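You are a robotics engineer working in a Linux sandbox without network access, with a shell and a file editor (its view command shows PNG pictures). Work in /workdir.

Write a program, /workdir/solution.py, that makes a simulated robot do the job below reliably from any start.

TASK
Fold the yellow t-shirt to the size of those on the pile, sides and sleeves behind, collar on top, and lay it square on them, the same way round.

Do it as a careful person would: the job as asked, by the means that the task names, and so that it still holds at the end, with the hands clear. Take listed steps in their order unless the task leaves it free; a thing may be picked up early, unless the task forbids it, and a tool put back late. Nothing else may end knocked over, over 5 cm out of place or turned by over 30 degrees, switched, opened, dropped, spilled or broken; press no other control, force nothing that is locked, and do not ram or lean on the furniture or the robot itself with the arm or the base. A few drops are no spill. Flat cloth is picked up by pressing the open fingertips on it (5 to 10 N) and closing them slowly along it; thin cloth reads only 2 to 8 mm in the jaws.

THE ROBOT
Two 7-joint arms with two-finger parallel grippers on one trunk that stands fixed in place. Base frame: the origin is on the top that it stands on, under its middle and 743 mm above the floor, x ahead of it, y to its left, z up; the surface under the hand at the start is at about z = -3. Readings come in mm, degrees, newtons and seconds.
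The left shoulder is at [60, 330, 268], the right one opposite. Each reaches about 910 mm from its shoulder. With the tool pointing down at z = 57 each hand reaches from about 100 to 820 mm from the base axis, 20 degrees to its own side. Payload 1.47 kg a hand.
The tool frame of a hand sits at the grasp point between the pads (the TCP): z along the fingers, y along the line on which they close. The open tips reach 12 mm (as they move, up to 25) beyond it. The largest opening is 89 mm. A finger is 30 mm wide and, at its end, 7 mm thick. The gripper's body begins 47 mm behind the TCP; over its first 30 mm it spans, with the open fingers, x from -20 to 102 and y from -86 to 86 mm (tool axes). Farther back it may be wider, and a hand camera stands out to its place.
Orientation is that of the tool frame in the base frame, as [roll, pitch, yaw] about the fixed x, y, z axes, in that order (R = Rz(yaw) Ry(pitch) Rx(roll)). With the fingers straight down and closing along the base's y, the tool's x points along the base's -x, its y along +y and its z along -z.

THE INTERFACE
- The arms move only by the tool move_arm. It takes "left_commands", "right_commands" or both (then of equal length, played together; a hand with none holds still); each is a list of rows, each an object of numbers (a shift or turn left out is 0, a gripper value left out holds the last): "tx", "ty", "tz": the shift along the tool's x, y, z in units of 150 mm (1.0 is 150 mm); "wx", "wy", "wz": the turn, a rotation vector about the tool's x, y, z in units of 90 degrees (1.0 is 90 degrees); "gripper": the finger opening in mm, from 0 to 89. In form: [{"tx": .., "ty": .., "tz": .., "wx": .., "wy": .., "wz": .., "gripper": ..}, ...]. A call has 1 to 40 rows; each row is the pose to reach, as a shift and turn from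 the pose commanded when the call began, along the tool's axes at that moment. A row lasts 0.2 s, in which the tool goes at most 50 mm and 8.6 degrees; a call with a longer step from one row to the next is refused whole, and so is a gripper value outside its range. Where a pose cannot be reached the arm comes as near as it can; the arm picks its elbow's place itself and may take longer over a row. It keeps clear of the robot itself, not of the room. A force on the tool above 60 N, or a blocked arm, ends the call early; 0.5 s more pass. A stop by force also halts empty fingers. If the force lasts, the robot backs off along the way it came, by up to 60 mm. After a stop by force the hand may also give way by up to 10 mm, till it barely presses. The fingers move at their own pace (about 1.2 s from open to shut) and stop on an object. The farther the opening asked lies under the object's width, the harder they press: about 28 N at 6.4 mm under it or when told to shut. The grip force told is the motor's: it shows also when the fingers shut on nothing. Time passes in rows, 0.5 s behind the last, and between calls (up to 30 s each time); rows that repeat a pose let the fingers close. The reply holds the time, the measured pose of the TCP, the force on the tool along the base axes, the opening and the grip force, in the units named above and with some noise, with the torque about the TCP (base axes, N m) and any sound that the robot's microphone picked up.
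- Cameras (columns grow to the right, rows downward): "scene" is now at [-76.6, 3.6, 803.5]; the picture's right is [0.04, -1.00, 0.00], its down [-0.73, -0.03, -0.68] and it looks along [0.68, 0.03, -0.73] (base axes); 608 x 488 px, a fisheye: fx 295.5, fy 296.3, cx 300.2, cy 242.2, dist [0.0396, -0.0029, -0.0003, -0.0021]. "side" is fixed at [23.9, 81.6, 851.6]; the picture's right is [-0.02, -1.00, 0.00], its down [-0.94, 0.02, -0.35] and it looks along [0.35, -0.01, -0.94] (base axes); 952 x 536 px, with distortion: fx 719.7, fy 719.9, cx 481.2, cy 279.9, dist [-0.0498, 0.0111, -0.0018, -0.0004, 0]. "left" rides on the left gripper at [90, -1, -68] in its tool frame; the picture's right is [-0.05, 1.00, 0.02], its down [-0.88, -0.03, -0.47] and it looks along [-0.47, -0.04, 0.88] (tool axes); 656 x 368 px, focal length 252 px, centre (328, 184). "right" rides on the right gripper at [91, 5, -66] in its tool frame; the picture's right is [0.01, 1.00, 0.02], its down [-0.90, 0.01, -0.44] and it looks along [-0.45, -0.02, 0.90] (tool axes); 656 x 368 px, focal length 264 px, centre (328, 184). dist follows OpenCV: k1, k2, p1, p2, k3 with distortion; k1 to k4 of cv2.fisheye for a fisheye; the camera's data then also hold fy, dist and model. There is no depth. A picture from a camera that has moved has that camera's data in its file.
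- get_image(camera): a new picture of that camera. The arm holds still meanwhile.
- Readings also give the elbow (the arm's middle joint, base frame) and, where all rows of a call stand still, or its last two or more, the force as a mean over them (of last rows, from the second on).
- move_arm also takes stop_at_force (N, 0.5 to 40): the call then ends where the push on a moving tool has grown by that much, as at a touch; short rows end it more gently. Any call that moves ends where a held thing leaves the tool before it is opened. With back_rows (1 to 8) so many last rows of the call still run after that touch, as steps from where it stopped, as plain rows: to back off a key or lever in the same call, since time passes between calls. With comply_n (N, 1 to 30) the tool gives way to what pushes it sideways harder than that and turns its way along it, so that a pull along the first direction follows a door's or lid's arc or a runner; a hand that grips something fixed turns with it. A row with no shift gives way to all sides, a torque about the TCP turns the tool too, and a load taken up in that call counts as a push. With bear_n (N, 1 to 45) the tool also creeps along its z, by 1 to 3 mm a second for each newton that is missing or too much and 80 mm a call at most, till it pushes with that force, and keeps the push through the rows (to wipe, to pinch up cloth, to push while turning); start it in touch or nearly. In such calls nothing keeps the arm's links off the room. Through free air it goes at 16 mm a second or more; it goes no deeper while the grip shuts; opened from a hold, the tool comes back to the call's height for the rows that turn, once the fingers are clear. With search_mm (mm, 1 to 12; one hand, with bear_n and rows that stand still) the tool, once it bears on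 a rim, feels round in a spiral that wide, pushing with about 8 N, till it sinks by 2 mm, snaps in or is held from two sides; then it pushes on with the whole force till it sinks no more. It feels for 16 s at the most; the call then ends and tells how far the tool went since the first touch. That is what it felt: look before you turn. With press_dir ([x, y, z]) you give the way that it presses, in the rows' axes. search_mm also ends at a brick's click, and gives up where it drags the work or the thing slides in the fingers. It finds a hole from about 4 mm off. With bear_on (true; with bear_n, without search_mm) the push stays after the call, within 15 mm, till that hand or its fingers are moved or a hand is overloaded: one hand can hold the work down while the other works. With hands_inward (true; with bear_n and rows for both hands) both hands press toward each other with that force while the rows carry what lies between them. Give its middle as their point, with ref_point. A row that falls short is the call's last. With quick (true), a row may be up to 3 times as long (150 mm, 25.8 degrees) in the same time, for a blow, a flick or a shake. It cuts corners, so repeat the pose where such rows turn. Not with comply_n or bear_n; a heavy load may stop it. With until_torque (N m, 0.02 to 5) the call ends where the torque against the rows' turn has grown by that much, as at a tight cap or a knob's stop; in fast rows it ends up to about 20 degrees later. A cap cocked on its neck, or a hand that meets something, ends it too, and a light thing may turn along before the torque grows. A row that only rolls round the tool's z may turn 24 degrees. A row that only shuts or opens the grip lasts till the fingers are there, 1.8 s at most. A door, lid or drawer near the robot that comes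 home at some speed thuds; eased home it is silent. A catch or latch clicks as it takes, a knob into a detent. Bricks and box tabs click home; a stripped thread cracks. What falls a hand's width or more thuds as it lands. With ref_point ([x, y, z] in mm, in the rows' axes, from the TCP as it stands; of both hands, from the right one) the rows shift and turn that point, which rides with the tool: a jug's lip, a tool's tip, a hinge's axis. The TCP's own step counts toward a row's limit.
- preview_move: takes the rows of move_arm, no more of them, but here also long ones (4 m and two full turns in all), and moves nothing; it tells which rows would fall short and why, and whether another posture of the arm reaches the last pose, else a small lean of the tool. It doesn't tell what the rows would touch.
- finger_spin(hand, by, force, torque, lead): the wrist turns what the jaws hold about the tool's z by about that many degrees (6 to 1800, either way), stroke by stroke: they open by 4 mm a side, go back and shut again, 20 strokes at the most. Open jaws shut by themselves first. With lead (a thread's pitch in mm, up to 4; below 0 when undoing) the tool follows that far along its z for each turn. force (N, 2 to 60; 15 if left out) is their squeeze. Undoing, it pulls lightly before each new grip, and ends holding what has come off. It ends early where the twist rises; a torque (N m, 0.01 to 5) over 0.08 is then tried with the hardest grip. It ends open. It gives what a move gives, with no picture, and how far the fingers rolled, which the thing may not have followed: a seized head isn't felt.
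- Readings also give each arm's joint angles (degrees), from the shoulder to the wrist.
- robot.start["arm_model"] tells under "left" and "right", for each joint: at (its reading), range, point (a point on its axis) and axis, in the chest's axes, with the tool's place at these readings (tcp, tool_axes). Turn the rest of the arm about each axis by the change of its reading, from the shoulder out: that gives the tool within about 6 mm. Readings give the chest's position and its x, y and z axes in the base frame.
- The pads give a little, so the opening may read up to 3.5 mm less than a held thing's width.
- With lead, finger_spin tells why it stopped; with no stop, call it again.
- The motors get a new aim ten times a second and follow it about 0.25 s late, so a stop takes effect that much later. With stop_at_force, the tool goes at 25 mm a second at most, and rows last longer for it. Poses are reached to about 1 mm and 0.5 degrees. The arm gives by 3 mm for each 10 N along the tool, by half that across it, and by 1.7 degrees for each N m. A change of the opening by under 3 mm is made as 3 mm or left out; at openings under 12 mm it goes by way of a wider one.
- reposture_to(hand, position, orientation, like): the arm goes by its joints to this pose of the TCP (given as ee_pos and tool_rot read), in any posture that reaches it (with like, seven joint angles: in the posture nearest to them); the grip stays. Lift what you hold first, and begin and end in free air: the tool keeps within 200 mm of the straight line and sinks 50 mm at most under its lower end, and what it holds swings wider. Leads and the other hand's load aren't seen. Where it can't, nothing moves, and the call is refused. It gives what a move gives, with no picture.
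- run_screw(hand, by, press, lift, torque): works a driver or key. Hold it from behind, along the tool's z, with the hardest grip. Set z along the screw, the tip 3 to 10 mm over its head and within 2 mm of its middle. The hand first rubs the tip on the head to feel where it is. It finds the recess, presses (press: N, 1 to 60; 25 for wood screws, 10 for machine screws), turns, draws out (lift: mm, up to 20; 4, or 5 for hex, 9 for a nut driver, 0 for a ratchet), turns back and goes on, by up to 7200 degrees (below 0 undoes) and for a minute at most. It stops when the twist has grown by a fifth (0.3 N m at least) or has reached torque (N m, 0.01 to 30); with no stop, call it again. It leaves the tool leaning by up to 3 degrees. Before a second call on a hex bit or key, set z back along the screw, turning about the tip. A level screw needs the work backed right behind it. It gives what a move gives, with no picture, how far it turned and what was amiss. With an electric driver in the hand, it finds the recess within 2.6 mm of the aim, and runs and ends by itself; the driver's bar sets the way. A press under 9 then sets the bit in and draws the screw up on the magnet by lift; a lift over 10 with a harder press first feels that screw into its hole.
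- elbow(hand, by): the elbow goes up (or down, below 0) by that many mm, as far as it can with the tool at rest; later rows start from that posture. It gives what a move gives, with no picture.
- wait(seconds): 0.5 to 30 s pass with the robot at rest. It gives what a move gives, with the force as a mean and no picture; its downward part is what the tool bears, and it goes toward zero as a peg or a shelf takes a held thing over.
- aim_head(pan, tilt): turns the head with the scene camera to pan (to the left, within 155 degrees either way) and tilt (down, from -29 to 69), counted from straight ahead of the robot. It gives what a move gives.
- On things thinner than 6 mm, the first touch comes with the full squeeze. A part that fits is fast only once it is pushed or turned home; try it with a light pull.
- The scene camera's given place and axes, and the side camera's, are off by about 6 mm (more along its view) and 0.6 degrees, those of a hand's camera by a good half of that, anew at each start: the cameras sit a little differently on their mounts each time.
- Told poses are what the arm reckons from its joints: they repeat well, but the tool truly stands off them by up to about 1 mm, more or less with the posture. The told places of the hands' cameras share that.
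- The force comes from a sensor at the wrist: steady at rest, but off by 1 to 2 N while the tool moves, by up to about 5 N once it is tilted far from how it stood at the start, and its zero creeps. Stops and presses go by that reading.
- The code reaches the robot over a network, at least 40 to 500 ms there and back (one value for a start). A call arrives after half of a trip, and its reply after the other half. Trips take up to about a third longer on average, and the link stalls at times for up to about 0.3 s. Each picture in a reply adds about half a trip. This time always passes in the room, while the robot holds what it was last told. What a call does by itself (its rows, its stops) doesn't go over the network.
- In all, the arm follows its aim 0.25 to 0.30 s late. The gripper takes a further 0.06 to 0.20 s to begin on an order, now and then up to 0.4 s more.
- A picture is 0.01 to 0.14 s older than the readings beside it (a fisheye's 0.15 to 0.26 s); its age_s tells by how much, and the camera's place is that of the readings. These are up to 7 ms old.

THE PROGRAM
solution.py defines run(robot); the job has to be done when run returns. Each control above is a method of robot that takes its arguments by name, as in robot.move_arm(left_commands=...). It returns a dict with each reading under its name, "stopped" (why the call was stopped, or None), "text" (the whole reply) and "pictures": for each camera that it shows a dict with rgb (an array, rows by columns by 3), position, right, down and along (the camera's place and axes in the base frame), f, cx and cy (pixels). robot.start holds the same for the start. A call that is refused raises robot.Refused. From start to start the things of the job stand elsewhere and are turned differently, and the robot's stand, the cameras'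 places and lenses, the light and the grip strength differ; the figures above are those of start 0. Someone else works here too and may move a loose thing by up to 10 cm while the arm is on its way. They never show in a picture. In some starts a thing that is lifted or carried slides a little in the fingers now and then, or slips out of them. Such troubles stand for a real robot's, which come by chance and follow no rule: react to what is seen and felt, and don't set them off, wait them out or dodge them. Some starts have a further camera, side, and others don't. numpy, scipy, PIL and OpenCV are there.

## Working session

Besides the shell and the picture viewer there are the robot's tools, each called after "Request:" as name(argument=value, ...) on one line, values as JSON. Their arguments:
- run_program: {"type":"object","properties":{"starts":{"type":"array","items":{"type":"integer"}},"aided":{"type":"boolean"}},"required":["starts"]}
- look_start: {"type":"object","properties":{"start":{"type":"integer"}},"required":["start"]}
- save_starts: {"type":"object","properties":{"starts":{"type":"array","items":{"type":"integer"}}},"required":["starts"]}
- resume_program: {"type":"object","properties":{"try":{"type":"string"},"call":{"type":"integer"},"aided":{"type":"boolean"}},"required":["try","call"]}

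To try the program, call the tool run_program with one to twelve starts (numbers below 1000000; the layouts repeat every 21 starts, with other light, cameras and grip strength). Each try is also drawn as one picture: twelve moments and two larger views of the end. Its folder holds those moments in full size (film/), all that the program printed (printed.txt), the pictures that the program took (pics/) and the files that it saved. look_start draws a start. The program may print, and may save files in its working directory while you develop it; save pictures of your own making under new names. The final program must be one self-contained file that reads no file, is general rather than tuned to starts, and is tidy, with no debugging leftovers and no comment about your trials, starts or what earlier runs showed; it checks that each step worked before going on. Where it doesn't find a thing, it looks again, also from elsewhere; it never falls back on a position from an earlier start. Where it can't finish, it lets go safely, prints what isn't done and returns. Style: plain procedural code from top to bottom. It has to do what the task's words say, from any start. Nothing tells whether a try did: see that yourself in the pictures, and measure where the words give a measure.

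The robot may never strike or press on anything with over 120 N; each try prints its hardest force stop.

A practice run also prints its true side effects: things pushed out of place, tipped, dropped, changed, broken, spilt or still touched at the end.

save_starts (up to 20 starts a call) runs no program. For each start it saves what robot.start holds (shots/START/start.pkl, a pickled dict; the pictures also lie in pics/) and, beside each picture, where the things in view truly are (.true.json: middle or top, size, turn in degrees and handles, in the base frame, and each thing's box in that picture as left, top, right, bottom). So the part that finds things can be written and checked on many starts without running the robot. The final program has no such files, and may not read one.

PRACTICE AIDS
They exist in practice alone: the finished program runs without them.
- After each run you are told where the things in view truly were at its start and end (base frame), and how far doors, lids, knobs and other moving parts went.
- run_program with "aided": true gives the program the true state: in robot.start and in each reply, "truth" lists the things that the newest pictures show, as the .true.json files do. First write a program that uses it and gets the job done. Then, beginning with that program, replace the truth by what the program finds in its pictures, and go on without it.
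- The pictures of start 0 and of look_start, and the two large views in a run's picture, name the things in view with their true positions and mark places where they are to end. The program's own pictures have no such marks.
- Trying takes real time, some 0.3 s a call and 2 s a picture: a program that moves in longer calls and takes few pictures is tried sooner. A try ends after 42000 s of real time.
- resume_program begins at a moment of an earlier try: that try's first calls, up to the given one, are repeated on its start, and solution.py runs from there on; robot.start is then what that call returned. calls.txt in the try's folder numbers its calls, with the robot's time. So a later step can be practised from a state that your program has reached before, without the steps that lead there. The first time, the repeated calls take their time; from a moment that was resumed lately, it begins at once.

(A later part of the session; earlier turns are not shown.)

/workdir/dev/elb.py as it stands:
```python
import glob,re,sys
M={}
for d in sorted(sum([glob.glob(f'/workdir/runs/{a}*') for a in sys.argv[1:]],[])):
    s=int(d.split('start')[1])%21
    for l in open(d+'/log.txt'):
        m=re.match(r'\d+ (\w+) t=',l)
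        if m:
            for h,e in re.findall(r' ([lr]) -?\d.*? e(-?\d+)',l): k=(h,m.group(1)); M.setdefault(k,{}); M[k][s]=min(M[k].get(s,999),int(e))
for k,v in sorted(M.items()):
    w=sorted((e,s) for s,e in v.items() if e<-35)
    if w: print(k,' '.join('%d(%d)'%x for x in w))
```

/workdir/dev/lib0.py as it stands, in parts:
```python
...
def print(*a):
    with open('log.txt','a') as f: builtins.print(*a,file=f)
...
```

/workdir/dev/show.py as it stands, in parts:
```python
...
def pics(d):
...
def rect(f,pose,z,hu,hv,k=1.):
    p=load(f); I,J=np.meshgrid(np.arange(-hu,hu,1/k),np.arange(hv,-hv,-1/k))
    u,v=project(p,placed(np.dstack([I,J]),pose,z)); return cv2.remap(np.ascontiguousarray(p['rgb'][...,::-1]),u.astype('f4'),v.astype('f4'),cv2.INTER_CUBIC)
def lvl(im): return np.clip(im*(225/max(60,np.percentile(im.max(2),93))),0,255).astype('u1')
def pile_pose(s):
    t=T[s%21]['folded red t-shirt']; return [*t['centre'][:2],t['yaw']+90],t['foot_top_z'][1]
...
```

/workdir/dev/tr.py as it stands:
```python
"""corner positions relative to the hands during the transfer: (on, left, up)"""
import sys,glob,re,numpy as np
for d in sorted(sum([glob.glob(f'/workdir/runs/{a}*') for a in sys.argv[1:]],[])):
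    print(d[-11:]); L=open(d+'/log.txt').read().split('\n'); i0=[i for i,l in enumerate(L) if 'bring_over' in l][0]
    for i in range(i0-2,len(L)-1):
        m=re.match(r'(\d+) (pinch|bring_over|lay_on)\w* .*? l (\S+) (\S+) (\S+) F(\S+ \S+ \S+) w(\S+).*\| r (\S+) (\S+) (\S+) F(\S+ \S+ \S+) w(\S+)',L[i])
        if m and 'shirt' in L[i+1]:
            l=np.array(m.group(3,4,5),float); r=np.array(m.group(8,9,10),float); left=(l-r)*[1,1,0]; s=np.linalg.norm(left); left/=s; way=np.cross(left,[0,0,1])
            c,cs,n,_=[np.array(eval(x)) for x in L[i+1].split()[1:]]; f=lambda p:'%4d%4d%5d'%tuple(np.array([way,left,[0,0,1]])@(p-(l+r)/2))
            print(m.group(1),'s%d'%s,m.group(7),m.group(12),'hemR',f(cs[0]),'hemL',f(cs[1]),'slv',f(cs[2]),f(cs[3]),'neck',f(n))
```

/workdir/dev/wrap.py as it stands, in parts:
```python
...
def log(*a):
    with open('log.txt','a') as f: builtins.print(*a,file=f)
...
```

Request:
run_program(starts=[90,94,95,96,97,98,99,100,101,102,103,104], aided=true)

```text
start 90: the program ran to its end; ended at 175 s after 97 calls; force stops 0; side effects: none; picture: runs/018_start90/film.png
truly, at the start (base frame, mm): yellow t-shirt middle [289.0, -36.0, 0.0], its own corners (two of the hem, then the upper outer ends) [[133.0, 202.0, 0.0], [465.0, 188.0, 0.0], [536.0, -161.0, 1.0], [32.0, -140.0, 1.0]], the middle of its top edge [281.0, -239.0, 0.0], 100% lying open; folded red t-shirt middle [289.0, 369.0, 29.0], turned 83.0 degrees; folded grey t-shirt middle [279.0, 372.0, 8.0], turned 81.0 degrees; shallow box middle [324.0, -490.0, 28.0], turned 98.0 degrees
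truly, at the end (base frame, mm): yellow t-shirt middle [300.0, 366.0, 52.0], its own corners (two of the hem, then the upper outer ends) [[196.0, 348.0, 47.0], [205.0, 414.0, 46.0], [254.0, 314.0, 53.0], [267.0, 436.0, 51.0]], the middle of its top edge [190.0, 378.0, 42.0], 26% lying open; folded red t-shirt middle [290.0, 369.0, 29.0], turned 83.0 degrees; folded grey t-shirt middle [279.0, 372.0, 8.0], turned 81.0 degrees; shallow box middle [324.0, -490.0, 28.0], turned 98.0 degrees

start 94: the program ran to its end; ended at 208 s after 95 calls; force stops 0; side effects: none; picture: runs/018_start94/film.png
truly, at the start (base frame, mm): yellow t-shirt middle [286.0, -53.0, -5.0], its own corners (two of the hem, then the upper outer ends) [[132.0, 188.0, -5.0], [465.0, 170.0, -5.0], [532.0, -181.0, -4.0], [28.0, -153.0, -4.0]], the middle of its top edge [275.0, -255.0, -5.0], 100% lying open; folded red t-shirt middle [283.0, 357.0, 24.0], turned 105.0 degrees; folded grey t-shirt middle [274.0, 347.0, 3.0], turned 102.0 degrees; shallow box middle [297.0, -446.0, 23.0], turned 62.0 degrees
truly, at the end (base frame, mm): yellow t-shirt middle [294.0, 359.0, 48.0], its own corners (two of the hem, then the upper outer ends) [[207.0, 288.0, 42.0], [197.0, 366.0, 52.0], [247.0, 315.0, 50.0], [237.0, 407.0, 48.0]], the middle of its top edge [190.0, 326.0, 41.0], 26% lying open; folded red t-shirt middle [284.0, 357.0, 24.0], turned 105.0 degrees; folded grey t-shirt middle [274.0, 347.0, 3.0], turned 102.0 degrees; shallow box middle [297.0, -446.0, 23.0], turned 62.0 degrees

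start 95: the program ran to its end; ended at 219 s after 97 calls; force stops 0; side effects: none; picture: runs/018_start95/film.png
truly, at the start (base frame, mm): yellow t-shirt middle [296.0, -49.0, -2.0], its own corners (two of the hem, then the upper outer ends) [[112.0, 169.0, -2.0], [444.0, 195.0, -2.0], [557.0, -144.0, -1.0], [54.0, -183.0, -1.0]], the middle of its top edge [312.0, -251.0, -2.0], 100% lying open; folded red t-shirt middle [364.0, 346.0, 27.0], turned 110.0 degrees; folded grey t-shirt middle [356.0, 334.0, 6.0], turned 107.0 degrees; shallow box middle [273.0, -520.0, 26.0], turned 101.0 degrees
truly, at the end (base frame, mm): yellow t-shirt middle [376.0, 346.0, 52.0], its own corners (two of the hem, then the upper outer ends) [[298.0, 284.0, 55.0], [269.0, 341.0, 43.0], [353.0, 296.0, 52.0], [319.0, 387.0, 47.0]], the middle of its top edge [276.0, 304.0, 43.0], 24% lying open; folded red t-shirt middle [364.0, 346.0, 27.0], turned 110.0 degrees; folded grey t-shirt middle [355.0, 334.0, 6.0], turned 107.0 degrees

start 96: the program ran to its end; ended at 203 s after 98 calls; force stops 0; side effects: none; picture: runs/018_start96/film.png
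truly, at the start (base frame, mm): yellow t-shirt middle [297.0, -25.0, -4.0], its own corners (two of the hem, then the upper outer ends) [[99.0, 181.0, -5.0], [429.0, 228.0, -4.0], [563.0, -103.0, -4.0], [63.0, -174.0, -4.0]], the middle of its top edge [325.0, -225.0, -5.0], 100% lying open; folded red t-shirt middle [353.0, 407.0, 25.0], turned 90.0 degrees; folded grey t-shirt middle [343.0, 406.0, 3.0], turned 88.0 degrees; shallow box middle [287.0, -521.0, 23.0], turned 81.0 degrees
truly, at the end (base frame, mm): yellow t-shirt middle [359.0, 406.0, 49.0], its own corners (two of the hem, then the upper outer ends) [[266.0, 373.0, 43.0], [268.0, 438.0, 41.0], [303.0, 367.0, 55.0], [308.0, 461.0, 52.0]], the middle of its top edge [254.0, 392.0, 37.0], 25% lying open; folded red t-shirt middle [353.0, 407.0, 25.0], turned 90.0 degrees; folded grey t-shirt middle [343.0, 406.0, 3.0], turned 88.0 degrees

start 97: the program ran to its end; ended at 194 s after 100 calls; force stops 0; side effects: none; picture: runs/018_start97/film.png
truly, at the start (base frame, mm): yellow t-shirt middle [309.0, -56.0, -5.0], its own corners (two of the hem, then the upper outer ends) [[133.0, 168.0, -5.0], [466.0, 182.0, -5.0], [566.0, -160.0, -4.0], [62.0, -182.0, -4.0]], the middle of its top edge [318.0, -259.0, -5.0], 100% lying open; folded red t-shirt middle [302.0, 391.0, 24.0], turned 96.0 degrees; folded grey t-shirt middle [291.0, 382.0, 3.0], turned 94.0 degrees; shallow box middle [287.0, -497.0, 23.0], turned 106.0 degrees
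truly, at the end (base frame, mm): yellow t-shirt middle [313.0, 390.0, 47.0], its own corners (two of the hem, then the upper outer ends) [[220.0, 353.0, 41.0], [216.0, 411.0, 41.0], [275.0, 338.0, 55.0], [260.0, 443.0, 52.0]], the middle of its top edge [204.0, 382.0, 36.0], 26% lying open; folded red t-shirt middle [302.0, 391.0, 24.0], turned 96.0 degrees; folded grey t-shirt middle [291.0, 382.0, 3.0], turned 94.0 degrees; shallow box middle [287.0, -497.0, 23.0], turned 106.0 degrees

start 98: the program ran to its end; ended at 181 s after 100 calls; force stops 0; side effects: none; picture: runs/018_start98/film.png
truly, at the start (base frame, mm): yellow t-shirt middle [279.0, -27.0, -5.0], its own corners (two of the hem, then the upper outer ends) [[100.0, 196.0, -6.0], [433.0, 214.0, -5.0], [537.0, -128.0, -5.0], [33.0, -154.0, -5.0]], the middle of its top edge [290.0, -229.0, -6.0], 100% lying open; shallow box middle [309.0, -480.0, 23.0], turned 75.0 degrees; folded red t-shirt middle [385.0, 376.0, 24.0], turned 87.0 degrees; folded grey t-shirt middle [375.0, 379.0, 3.0], turned 84.0 degrees
truly, at the end (base frame, mm): yellow t-shirt middle [411.0, 376.0, 48.0], its own corners (two of the hem, then the upper outer ends) [[313.0, 360.0, 55.0], [303.0, 418.0, 44.0], [376.0, 321.0, 48.0], [375.0, 438.0, 47.0]], the middle of its top edge [303.0, 380.0, 49.0], 24% lying open; folded red t-shirt middle [385.0, 376.0, 24.0], turned 87.0 degrees; folded grey t-shirt middle [375.0, 379.0, 3.0], turned 84.0 degrees; shallow box middle [309.0, -480.0, 23.0], turned 75.0 degrees

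start 99: the program ran to its end; ended at 188 s after 95 calls; force stops 0; side effects: none; picture: runs/018_start99/film.png
truly, at the start (base frame, mm): yellow t-shirt middle [294.0, -41.0, -1.0], its own corners (two of the hem, then the upper outer ends) [[66.0, 131.0, -2.0], [384.0, 230.0, -1.0], [569.0, -75.0, -1.0], [87.0, -225.0, -1.0]], the middle of its top edge [354.0, -234.0, -2.0], 100% lying open; folded red t-shirt middle [310.0, 405.0, 28.0], turned 101.0 degrees; folded grey t-shirt middle [298.0, 396.0, 7.0], turned 99.0 degrees; shallow box middle [351.0, -393.0, 27.0], turned 81.0 degrees
truly, at the end (base frame, mm): yellow t-shirt middle [329.0, 405.0, 52.0], its own corners (two of the hem, then the upper outer ends) [[233.0, 339.0, 43.0], [220.0, 420.0, 47.0], [310.0, 341.0, 59.0], [287.0, 472.0, 52.0]], the middle of its top edge [220.0, 379.0, 43.0], 25% lying open; shallow box middle [351.0, -393.0, 27.0], turned 81.0 degrees; folded red t-shirt middle [314.0, 405.0, 28.0], turned 103.0 degrees; folded grey t-shirt middle [301.0, 396.0, 7.0], turned 99.0 degrees

start 100: the program ran to its end; ended at 181 s after 97 calls; force stops 0; side effects: none; picture: runs/018_start100/film.png
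truly, at the start (base frame, mm): yellow t-shirt middle [297.0, -78.0, -1.0], its own corners (two of the hem, then the upper outer ends) [[129.0, 154.0, -2.0], [462.0, 155.0, -1.0], [549.0, -191.0, 0.0], [45.0, -193.0, -1.0]], the middle of its top edge [298.0, -280.0, -2.0], 100% lying open; folded red t-shirt middle [303.0, 389.0, 28.0], turned 120.0 degrees; folded grey t-shirt middle [298.0, 384.0, 7.0], turned 117.0 degrees; shallow box middle [293.0, -497.0, 27.0], turned 74.0 degrees
truly, at the end (base frame, mm): yellow t-shirt middle [318.0, 392.0, 57.0], its own corners (two of the hem, then the upper outer ends) [[248.0, 328.0, 47.0], [231.0, 362.0, 42.0], [312.0, 318.0, 61.0], [249.0, 431.0, 60.0]], the middle of its top edge [227.0, 329.0, 40.0], 24% lying open; folded red t-shirt middle [303.0, 388.0, 28.0], turned 120.0 degrees; folded grey t-shirt middle [298.0, 383.0, 7.0], turned 117.0 degrees; shallow box middle [293.0, -497.0, 27.0], turned 74.0 degrees

start 101: the program ran to its end; ended at 190 s after 96 calls; force stops 0; side effects: none; picture: runs/018_start101/film.png
truly, at the start (base frame, mm): yellow t-shirt middle [328.0, -70.0, -4.0], its own corners (two of the hem, then the upper outer ends) [[169.0, 167.0, -5.0], [502.0, 156.0, -4.0], [577.0, -193.0, -4.0], [72.0, -177.0, -4.0]], the middle of its top edge [322.0, -273.0, -5.0], 100% lying open; folded red t-shirt middle [366.0, 409.0, 25.0], turned 125.0 degrees; shallow box middle [361.0, -454.0, 24.0], turned 120.0 degrees; folded grey t-shirt middle [361.0, 404.0, 4.0], turned 123.0 degrees
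truly, at the end (base frame, mm): yellow t-shirt middle [377.0, 410.0, 50.0], its own corners (two of the hem, then the upper outer ends) [[322.0, 326.0, 41.0], [284.0, 380.0, 42.0], [381.0, 339.0, 60.0], [302.0, 426.0, 46.0]], the middle of its top edge [282.0, 351.0, 37.0], 25% lying open; folded red t-shirt middle [366.0, 409.0, 25.0], turned 125.0 degrees; folded grey t-shirt middle [361.0, 403.0, 4.0], turned 123.0 degrees; shallow box middle [361.0, -454.0, 24.0], turned 120.0 degrees

start 102: the program ran to its end; ended at 184 s after 96 calls; force stops 0; side effects: none; picture: runs/018_start102/film.png
truly, at the start (base frame, mm): yellow t-shirt middle [298.0, -67.0, -4.0], its own corners (two of the hem, then the upper outer ends) [[168.0, 187.0, -5.0], [497.0, 138.0, -4.0], [531.0, -218.0, -4.0], [32.0, -143.0, -4.0]], the middle of its top edge [268.0, -267.0, -5.0], 100% lying open; folded red t-shirt middle [436.0, 327.0, 25.0], turned 64.0 degrees; folded grey t-shirt middle [426.0, 326.0, 4.0], turned 61.0 degrees; shallow box middle [222.0, -563.0, 24.0], turned 85.0 degrees
truly, at the end (base frame, mm): yellow t-shirt middle [445.0, 316.0, 48.0], its own corners (two of the hem, then the upper outer ends) [[343.0, 337.0, 41.0], [366.0, 380.0, 44.0], [389.0, 272.0, 57.0], [424.0, 383.0, 47.0]], the middle of its top edge [341.0, 351.0, 40.0], 26% lying open; folded red t-shirt middle [435.0, 327.0, 25.0], turned 65.0 degrees; folded grey t-shirt middle [426.0, 326.0, 4.0], turned 61.0 degrees

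start 103: the program ran to its end; ended at 181 s after 97 calls; force stops 0; side effects: none; picture: runs/018_start103/film.png
truly, at the start (base frame, mm): yellow t-shirt middle [280.0, -68.0, -1.0], its own corners (two of the hem, then the upper outer ends) [[84.0, 139.0, -2.0], [414.0, 184.0, -1.0], [545.0, -148.0, 0.0], [45.0, -215.0, 0.0]], the middle of its top edge [307.0, -269.0, -2.0], 100% lying open; folded red t-shirt middle [416.0, 399.0, 28.0], turned 115.0 degrees; folded grey t-shirt middle [409.0, 392.0, 7.0], turned 112.0 degrees; shallow box middle [330.0, -453.0, 27.0], turned 41.0 degrees
truly, at the end (base frame, mm): yellow t-shirt middle [430.0, 406.0, 54.0], its own corners (two of the hem, then the upper outer ends) [[354.0, 334.0, 44.0], [324.0, 401.0, 45.0], [420.0, 344.0, 57.0], [377.0, 453.0, 52.0]], the middle of its top edge [328.0, 361.0, 40.0], 25% lying open; folded red t-shirt middle [416.0, 399.0, 28.0], turned 115.0 degrees; folded grey t-shirt middle [409.0, 392.0, 7.0], turned 112.0 degrees; shallow box middle [330.0, -453.0, 27.0], turned 41.0 degrees

start 104: the program ran to its end; ended at 183 s after 97 calls; force stops 0; side effects: none; picture: runs/018_start104/film.png
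truly, at the start (base frame, mm): yellow t-shirt middle [276.0, -1.0, 0.0], its own corners (two of the hem, then the upper outer ends) [[107.0, 229.0, 0.0], [440.0, 233.0, 0.0], [530.0, -112.0, 1.0], [25.0, -118.0, 1.0]], the middle of its top edge [279.0, -203.0, 0.0], 100% lying open; folded red t-shirt middle [304.0, 371.0, 29.0], turned 63.0 degrees; folded grey t-shirt middle [295.0, 367.0, 8.0], turned 61.0 degrees; shallow box middle [304.0, -511.0, 28.0], turned 85.0 degrees
truly, at the end (base frame, mm): yellow t-shirt middle [315.0, 358.0, 53.0], its own corners (two of the hem, then the upper outer ends) [[209.0, 374.0, 44.0], [236.0, 429.0, 44.0], [250.0, 335.0, 53.0], [304.0, 432.0, 50.0]], the middle of its top edge [211.0, 391.0, 43.0], 24% lying open; folded red t-shirt middle [304.0, 371.0, 29.0], turned 63.0 degrees; folded grey t-shirt middle [295.0, 367.0, 8.0], turned 61.0 degrees; shallow box middle [304.0, -511.0, 28.0], turned 85.0 degrees
```

```bash
cd /workdir/dev; python3 show.py 018; grep -E "!!|STOP|REF|Error" ../runs/018*/log.txt | grep -v feel_height | cut -c1-300; python3 elb.py 018; grep -hE "fit in (pile_under|faults)" ../runs/018*/log.txt | cut -c11-
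```

```text
100 fold -115 collar 110 v -77..100 size 225x177 fill 0.89 turn -5 H10/50/90/99 [20 34 38 42] sd 7.7
101 fold -114 collar 114 v -84..99 size 228x183 fill 0.88 turn 0 H10/50/90/99 [26 30 38 42] sd 5.3
102 fold -112 collar 116 v -82..107 size 228x189 fill 0.87 turn -6 H10/50/90/99 [24 28 34 36] sd 3.7
103 fold 4 collar 115 v -97..83 size 111x180 fill 0.71 turn 8 H10/50/90/99 [18 28 34 36] sd 6.1
104 fold -119 collar 105 v -80..102 size 224x182 fill 0.88 turn -6 H10/50/90/99 [20 24 32 34] sd 5.0
90 fold -114 collar 117 v -96..92 size 231x188 fill 0.89 turn -1 H10/50/90/99 [26 32 36 38] sd 4.4
94 fold -119 collar 110 v -93..96 size 229x189 fill 0.88 turn -4 H10/50/90/99 [28 32 38 40] sd 4.1
95 fold -114 collar 108 v -83..89 size 222x172 fill 0.89 turn 0 H10/50/90/99 [22 28 32 36] sd 4.5
96 fold -112 collar 112 v -90..95 size 224x185 fill 0.88 turn -2 H10/50/90/99 [26 32 38 40] sd 4.5
97 fold -117 collar 109 v -96..94 size 226x190 fill 0.89 turn -1 H10/50/90/99 [20 26 30 32] sd 4.1
98 fold -127 collar 91 v -89..86 size 218x175 fill 0.91 turn -1 H10/50/90/99 [18 24 28 34] sd 4.0
99 fold -119 collar 107 v -81..103 size 226x184 fill 0.76 turn -1 H10/50/90/99 [24 30 36 38] sd 4.8
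('l', 'bring_over_pile') -100(16) -96(17) -70(19) -59(10) -41(15)
('l', 'feel_height') -36(6) -36(10)
('r', 'bring_over_pile') -77(18) -73(20) -54(17) -53(10) -53(16) -52(6) -50(14) -40(13) -40(19)
('r', 'release') -82(18) -46(20)
('r', 'sight') -58(20) -53(17) -51(12) -51(16) -49(6) -49(13) -49(15) -49(18) -49(19) -47(11) -44(14) -43(10)
 pile_under_hands [[302.5, 388.0, 210.0], [1.0, 1.0], 'n111/122 a0.86 a5=0.78 [-16,3]'] moved [-3.0, -0.2, -0.8]
 faults_on_pile [[309.4, 386.6, 213.6], [1.009, 0.951], 'n122/122 a0.98 a5=0.85 [-16,4]'] moved [3.9, -1.5, 2.9]
 pile_under_hands [[365.6, 408.4, 215.6], [1.0, 1.0], 'n106/122 a0.98 a5=0.92 [-15,3]'] moved [-0.046, 0.407, -0.701]
 faults_on_pile [[366.1, 401.7, 215.2], [1.014, 0.984], 'n122/122 a0.98 a5=0.87 [-16,5]'] moved [0.4, -6.2, -1.0]
 pile_under_hands [[434.5, 328.9, 154.1], [1.0, 1.0], 'n88/122 a0.99 a5=0.93 [-13,3]'] moved [1.969, 0.602, -0.873]
 faults_on_pile [[433.0, 318.3, 157.9], [1.01, 0.993], 'n122/122 a0.99 a5=0.81 [-16,5]'] moved [0.4, -10.0, 2.9]
 pile_under_hands [[409.3, 399.6, 204.8], [1.0, 1.0], 'n84/120 a0.98 a5=0.83 [-16,3]'] moved [-1.721, 0.36, -1.012]
 faults_on_pile [[411.4, 402.3, 203.6], [0.985, 0.977], 'n119/120 a0.88 a5=0.71 [-16,9]'] moved [0.4, 3.0, -2.3]
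 pile_under_hands [[303.1, 372.3, 152.5], [1.0, 1.0], 'n98/122 a0.99 a5=0.87 [-12,3]'] moved [-1.616, 1.885, -1.829]
 faults_on_pile [[304.2, 358.1, 157.6], [0.994, 0.949], 'n122/122 a0.99 a5=0.84 [-16,7]'] moved [-0.5, -12.3, 3.3]
 pile_under_hands [[287.8, 371.2, 172.4], [1.0, 1.0], 'n78/122 a1.00 a5=0.94 [-11,2]'] moved [1.033, 0.576, -1.781]
 faults_on_pile [[288.0, 368.6, 173.0], [1.034, 0.989], 'n116/122 a1.00 a5=0.91 [-10,5]'] moved [1.2, -2.1, -1.2]
 pile_under_hands [[282.1, 359.0, 193.9], [1.0, 1.0], 'n84/122 a1.00 a5=0.89 [-9,2]'] moved [-1.4, 2.2, -1.4]
 faults_on_pile [[284.2, 356.2, 196.0], [1.02, 1.006], 'n122/122 a0.98 a5=0.80 [-16,5]'] moved [0.717, -0.556, 0.698]
 pile_under_hands [[363.3, 346.4, 199.5], [1.0, 1.0], 'n89/120 a1.00 a5=0.97 [-7,4]'] moved [0.613, -0.315, -1.102]
 faults_on_pile [[365.7, 341.9, 200.4], [1.014, 0.962], 'n120/120 a0.98 a5=0.79 [-16,7]'] moved [3.0, -4.8, -0.1]
 pile_under_hands [[353.5, 411.2, 179.5], [1.0, 1.0], 'n96/122 a0.99 a5=0.93 [-16,4]'] moved [2.2, 2.5, -1.8]
 faults_on_pile [[349.6, 405.1, 181.5], [1.013, 1.002], 'n122/122 a0.94 a5=0.80 [-16,5]'] moved [-1.7, -3.6, 0.3]
 pile_under_hands [[301.4, 390.4, 185.6], [1.0, 1.0], 'n81/120 a0.99 a5=0.91 [-12,3]'] moved [-1.469, 0.444, -1.471]
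 faults_on_pile [[304.6, 390.4, 185.8], [1.031, 1.013], 'n120/120 a0.99 a5=0.91 [-16,6]'] moved [1.792, 0.375, -1.312]
 pile_under_hands [[387.0, 378.0, 176.6], [1.0, 1.0], 'n93/122 a0.95 a5=0.88 [-16,6]'] moved [1.012, 0.644, -1.315]
 faults_on_pile [[398.6, 377.0, 177.7], [1.003, 0.962], 'n122/122 a0.99 a5=0.97 [-12,4]'] moved [12.6, -0.4, -0.2]
 pile_under_hands [[308.4, 406.5, 190.8], [1.0, 1.0], 'n83/122 a0.99 a5=0.86 [-13,2]'] moved [-0.1, 2.4, -0.9]
 faults_on_pile [[313.9, 400.6, 192.0], [1.01, 0.96], 'n118/122 a0.97 a5=0.83 [-16,8]'] moved [5.4, -3.5, 0.3]
```

View /workdir/dev/m1.png

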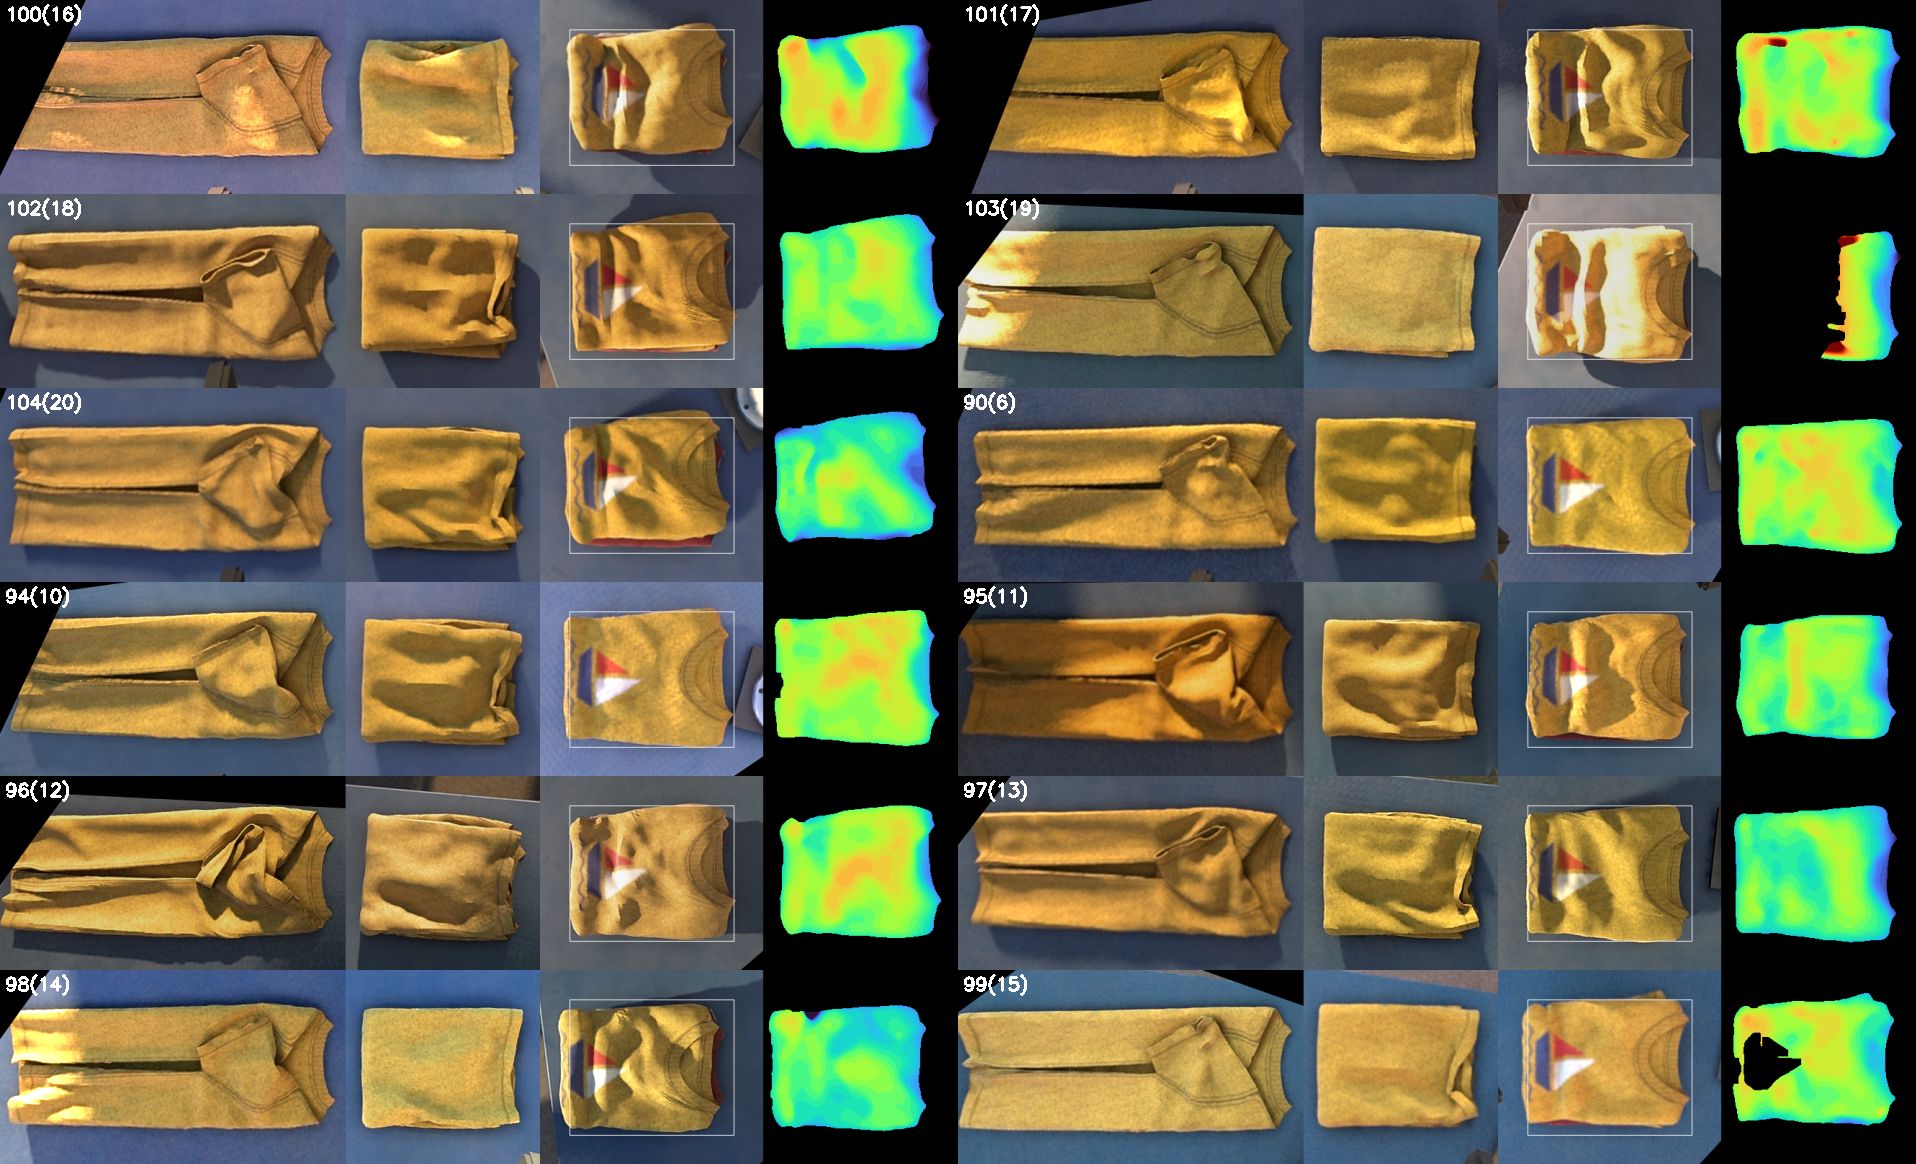

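```bash
cd /workdir/dev; cat ../runs/018*/printed.txt; python3 -c "
from show import *
ims=[]
for d in sorted(glob.glob('/workdir/runs/018*')):
    s=int(d.split('start')[1]); L=open(d+'/log.txt').read(); p,z=pile_pose(s)
    print(s,int(re.findall(r'shirt \[.* (\d+)\n',L)[-1])-round(z),end='; ')
    if s in (100,101,98,99):
        P=pics(d); D=[q for q in P if q['by']=='look_down']; ims.append(lvl(rect(D[-1]['file'],p,z+12,145,125,1.5)))
cv2.imwrite('m2.png',np.hstack(ims))"; echo; python3 tr.py 018_start98 018_start97 | cut -c1-110
```

```text
100 46; 101 42; 102 33; 103 47; 104 35; 90 29; 94 33; 95 41; 96 35; 97 34; 98 35; 99 36; 
018_start97
80 s147 7.6 7.6 hemR  172   0  -26 hemL  175  14  -28 slv   88 -40  -25   96  68  -21 neck  167   5  -29
81 s146 7.2 7.6 hemR   13 -14 -205 hemL   14  26 -210 slv  -12 -40 -141    7  68 -147 neck   -8  11 -216
82 s149 6.8 6.8 hemR   -1 -16 -207 hemL    2  30 -212 slv  -24 -36 -143   -9  68 -147 neck  -24  12 -214
85 s147 6.8 6.8 hemR -174 -20  -36 hemL -171  37  -35 slv -121 -41  -21 -123  64  -25 neck -186  10  -41
86 s164 36.1 36.1 hemR -201 -16  -67 hemL -198  41  -67 slv -148 -37  -53 -151  68  -56 neck -214  14  -72
018_start98
79 s147 9.6 7.5 hemR  179  -4  -29 hemL  176  29  -29 slv   82 -54  -25   91  68  -20 neck  162   0  -29
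80 s148 9.2 7.5 hemR   22  -9 -207 hemL   21  30 -209 slv   -5 -50 -119    9  69 -122 neck   -1   5 -201
81 s148 7.5 6.8 hemR    9 -13 -213 hemL   -1  38 -213 slv  -23 -43 -121   -8  72 -124 neck  -18   9 -200
84 s146 7.5 6.8 hemR -161 -12  -21 hemL -174  44  -32 slv  -98 -48  -28 -103  67  -30 neck -172   6  -27
85 s162 35.6 35.6 hemR -189  -8  -53 hemL -201  49  -64 slv -125 -44  -60 -130  72  -61 neck -200  11  -59
```

View /workdir/dev/m2.png

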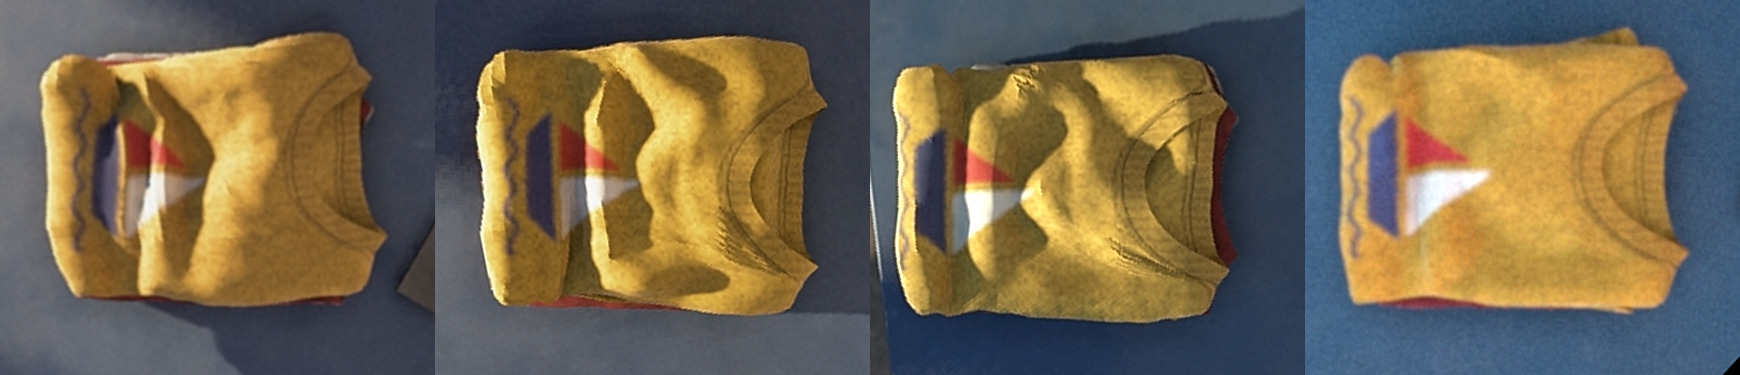

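```bash
cd /workdir/dev; wc -l p1_base.py p2_vision.py p3_steps.py; cat p1_base.py
```

```text
  232 p1_base.py
  129 p2_vision.py
  439 p3_steps.py
  800 total
"""Fold the yellow t-shirt to the size of those on the pile and lay it on them.

The shirt lies face down. Both hands fold its far side and then its near side
onto its back, and one hand folds the hem up to the collar. Both hands then lift
the packet by its fold and drape it onto the pile, which turns it collar side up.
Before each step the cameras tell how far the shirt is folded and where it lies.

Lengths are in mm and angles in degrees. A pose on the table is (x, y, heading);
in a shirt's own frame u runs toward the collar and v across it.
"""
import cv2
import numpy as np
from scipy.spatial.transform import Rotation, Slerp

HANDS = ('left', 'right')
SIGN = {'left': 1, 'right': -1}
UP = np.array([0.0, 0.0, 1.0])
LEVEL = np.array([1.0, 1.0, 0.0])
SHOULDER = {'left': np.array([60.0, 330.0, 0.0]), 'right': np.array([60.0, -330.0, 0.0])}
POSTURE = [10, -15, 4, 118, 1, 77, 13]   # elbow up, clear of what is behind the robot
TIP = 24                                 # from the TCP to the fingertips
WRIST, WRIST_OFFSET = 272, 76            # from the fingertips back, then aside, to the wrist
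SHOULDER_HEIGHT, ARM = 268, 636          # ARM: from the shoulder to the wrist at most
LOOKOUTS = [(500, 230, 290), (470, 380, 340), (400, 200, 360)]   # x, |y|, z of the hands

# Half of a t-shirt's outline as (u, v), from the middle of the shirt.
ALONG, ACROSS = np.eye(2)
HEM, YOKE, COLLAR = -226, 205, 226
OPEN_SIDE = [(HEM, 167), (38, 168), (23, 205), (114, 261), (185, 142)]
NECK = [(216, 66), (COLLAR, 54), (215, 28), (211, 1)]

CELL = 5                                 # of the map of the table
MAP = np.dstack(np.meshgrid(np.arange(-100, 751, CELL), np.arange(-700, 701, CELL), indexing='ij'))

reading = {}                             # the robot's latest reply
camera_shift = {}                        # how far each hand's camera sits off its told place
trail = {}                               # the waypoints by which each hand has brought what it holds


class Retry(Exception):
    """A step failed in a way that a fresh look may mend."""


# ---------------------------------------------------------------- geometry

def direction(heading):
    return np.array([np.cos(np.radians(heading)), np.sin(np.radians(heading)), 0.0])


def heading_of(vector):
    return np.degrees(np.arctan2(vector[1], vector[0]))


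def unit(vector):
    return np.asarray(vector, float) / np.linalg.norm(vector)


def turned(vectors, heading):
    """Level vectors, given in a frame with that heading, in the base frame."""
    return np.asarray(vectors, float)[..., :2] @ [direction(heading), direction(heading + 90)]


def placed(points, pose, z=0.0):
    return turned(points, pose[2]) + [pose[0], pose[1], z]


def reach_of(hand, points):
    return np.linalg.norm((points - SHOULDER[hand])[..., :2], axis=-1)


def nearer_hand(point):
    """The hand on the point's side, then the other one."""
    return HANDS if point[1] > 0 else HANDS[::-1]


def tool(camera_side, toward=UP, lean=0.0, slant=0.0):
    """Fingers down, then swung by lean toward one finger's side and by slant toward the camera's."""
    x = unit(camera_side)
    z = toward * np.sin(np.radians(lean)) - UP * np.cos(np.radians(lean))
    z = unit(z - x * (x @ z))
    return Rotation.from_matrix(np.column_stack([x, np.cross(z, x), z])) * Rotation.from_euler('y', slant, degrees=True)


def outline(plus_side, minus_side):
    return np.vstack([plus_side + NECK, np.array(minus_side + NECK)[::-1] * [1, -1]]).astype(float)


def packet_outline(length, width):
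    """A folded shirt about its own middle."""
    side = [(COLLAR - length, width / 2 - 3), (YOKE, width / 2 + 3)]
    return outline(side, side) - [COLLAR - length / 2, 0]


def border(shape):
    """Points all round an outline, and the outward normal at each."""
    points, normals = [], []
    for a, b in zip(shape, np.roll(shape, -1, axis=0)):
        count = int(np.linalg.norm(b - a) / 6)
        points += [a + (b - a) * (i + 0.5) / count for i in range(count)]
        normals += [unit([a[1] - b[1], b[0] - a[0]])] * count
    return np.array(points), np.array(normals)


# ------------------------------------------------------------------ motion
# A waypoint is (fingertips' place, orientation, opening or None).

def where(hand):
    rotation = Rotation.from_euler('xyz', reading[hand + '_tool_rot'], degrees=True)
    return reading[hand + '_ee_pos'] + rotation.apply([0, 0, TIP]), rotation, None


def upright(hand):
    return tool(where(hand)[1].apply([1, 0, 0]) * LEVEL)


def drawn_back(waypoint, distance, opening=None):
    return waypoint[0] - waypoint[1].apply([0, 0, distance]), waypoint[1], opening


def row(hand, waypoint):
    tips, rotation, opening = waypoint
    back = where(hand)[1].inv()
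    shift = back.apply(tips - rotation.apply([0, 0, TIP]) - reading[hand + '_ee_pos']) / 150
    turn = (back * rotation).as_rotvec(degrees=True) / 90
    command = dict(zip(('tx', 'ty', 'tz', 'wx', 'wy', 'wz'), map(float, [*shift, *turn])))
    if opening is not None:
        command['gripper'] = float(opening)
    return command


def elbow_is_safe(hand, waypoint, margin=0):
    """With the wrist drawn in toward the shoulder, the elbow would swing out behind the robot."""
    wrist = waypoint[0] - waypoint[1].apply([0, 0, WRIST])
    return reach_of(hand, wrist) > np.interp(wrist[2], (340, 430, 500), (200, 250, 262)) + margin


def in_reach(hand, waypoint):
    """Whether the arm gets there with its elbow still a little bent."""
    x, y, z = waypoint[1].inv().apply(waypoint[0] - SHOULDER[hand] - UP * SHOULDER_HEIGHT)
    return np.hypot(z - WRIST, np.hypot(x, y) - WRIST_OFFSET) < ARM


def play(robot, paths, **options):
    """Run the hands' waypoints, one a row. Tells whether they all ran."""
    if not all(elbow_is_safe(hand, waypoint) for hand, path in paths.items() for waypoint in path):
        return False
    count = max(map(len, paths.values()))
    for first in range(0, count, 40):
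        rows = range(first, min(first + 40, count))
        commands = {hand + '_commands': [row(hand, path[min(i, len(path) - 1)]) for i in rows]
                    for hand, path in paths.items()}
        reading.update(robot.move_arm(**commands, **options))
        if reading['stopped'] or 'out of reach' in reading['text']:
            return False
    return True


def rows_needed(a, b, step):
    turn = np.degrees((a[1].inv() * b[1]).magnitude())
    return int(max(np.linalg.norm(b[0] - a[0]) / step, turn / 7)) + 1


def line(a, b, count):
    turn = Slerp([0, 1], Rotation.concatenate([a[1], b[1]]))
    return [(a[0] + (b[0] - a[0]) * t, turn(t), b[2]) for t in np.arange(1, count + 1) / count]


def go(robot, routes, step=40, **options):
    """Take the hands together through their waypoints, by at most step mm a row."""
    paths = {hand: [where(hand)] for hand in routes}
    for leg in zip(*routes.values()):
        count = max(rows_needed(paths[hand][-1], end, step) for hand, end in zip(routes, leg))
        for hand, end in zip(routes, leg):
            paths[hand] += line(paths[hand][-1], end, count)
    return play(robot, {hand: path[1:] + path[-1:] for hand, path in paths.items()}, **options)


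def lookout(hand, number=0):
    x, y, z = LOOKOUTS[number]
    return np.array([x, y * SIGN[hand], z - TIP]), tool(direction(0)), 60


def set_posture(robot, hand, number=0):
    tips, rotation, _ = lookout(hand, number)
    try:
        reading.update(robot.reposture_to(
            hand=hand, position=(tips + UP * TIP).tolist(),
            orientation=rotation.as_euler('xyz', degrees=True).tolist(), like=POSTURE))
    except robot.Refused:
        return False
    return not reading['stopped']


def part_hands(robot):
    """Raise hands that work side by side, and draw the outstretched one to its own side."""
    near, far = sorted(HANDS, key=lambda hand: reach_of(hand, where(hand)[0]))
    apart = (where(far)[0] - where(near)[0]) * LEVEL
    if np.linalg.norm(apart) < 200:
        outward = unit(where(near)[0] * LEVEL - SHOULDER[near])
        go(robot, {near: [(where(near)[0] + 30 * outward + 100 * UP, upright(near), None)],
                   far: [(where(far)[0] + 80 * unit(apart) + [0, 90 * SIGN[far], 100], where(far)[1], None)]})


def stand_back(robot, number=0):
    part_hands(robot)
    go(robot, {hand: [lookout(hand, number)] for hand in HANDS})
    for hand in HANDS:
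        if abs(reading[hand + '_joint angles'][2] - POSTURE[2]) > 8:
            set_posture(robot, hand, number)


def holding(hand):
    return 0.8 < reading[hand + '_grip_width'] < 20


def make_room(robot, hand):
    go(robot, {hand: [(np.array([450, 430 * SIGN[hand], 270]), tool(direction(0)), None)]})


def feel_height(robot, hand, spot, start):
    """The height of the surface at a spot, by a light touch from the height start."""
    above = (spot + UP * start, upright(hand), 30)
    if not go(robot, {hand: [above]}):
        raise Retry('the hand cannot get to where it should feel')
    go(robot, {hand: [(spot - UP * 30, above[1], None)]}, step=10, stop_at_force=3)
    touched, height = reading['stopped'], where(hand)[0][2]
    go(robot, {hand: [above]})
    if not touched:
        raise Retry('nothing was felt under the fingers')
    return height
```

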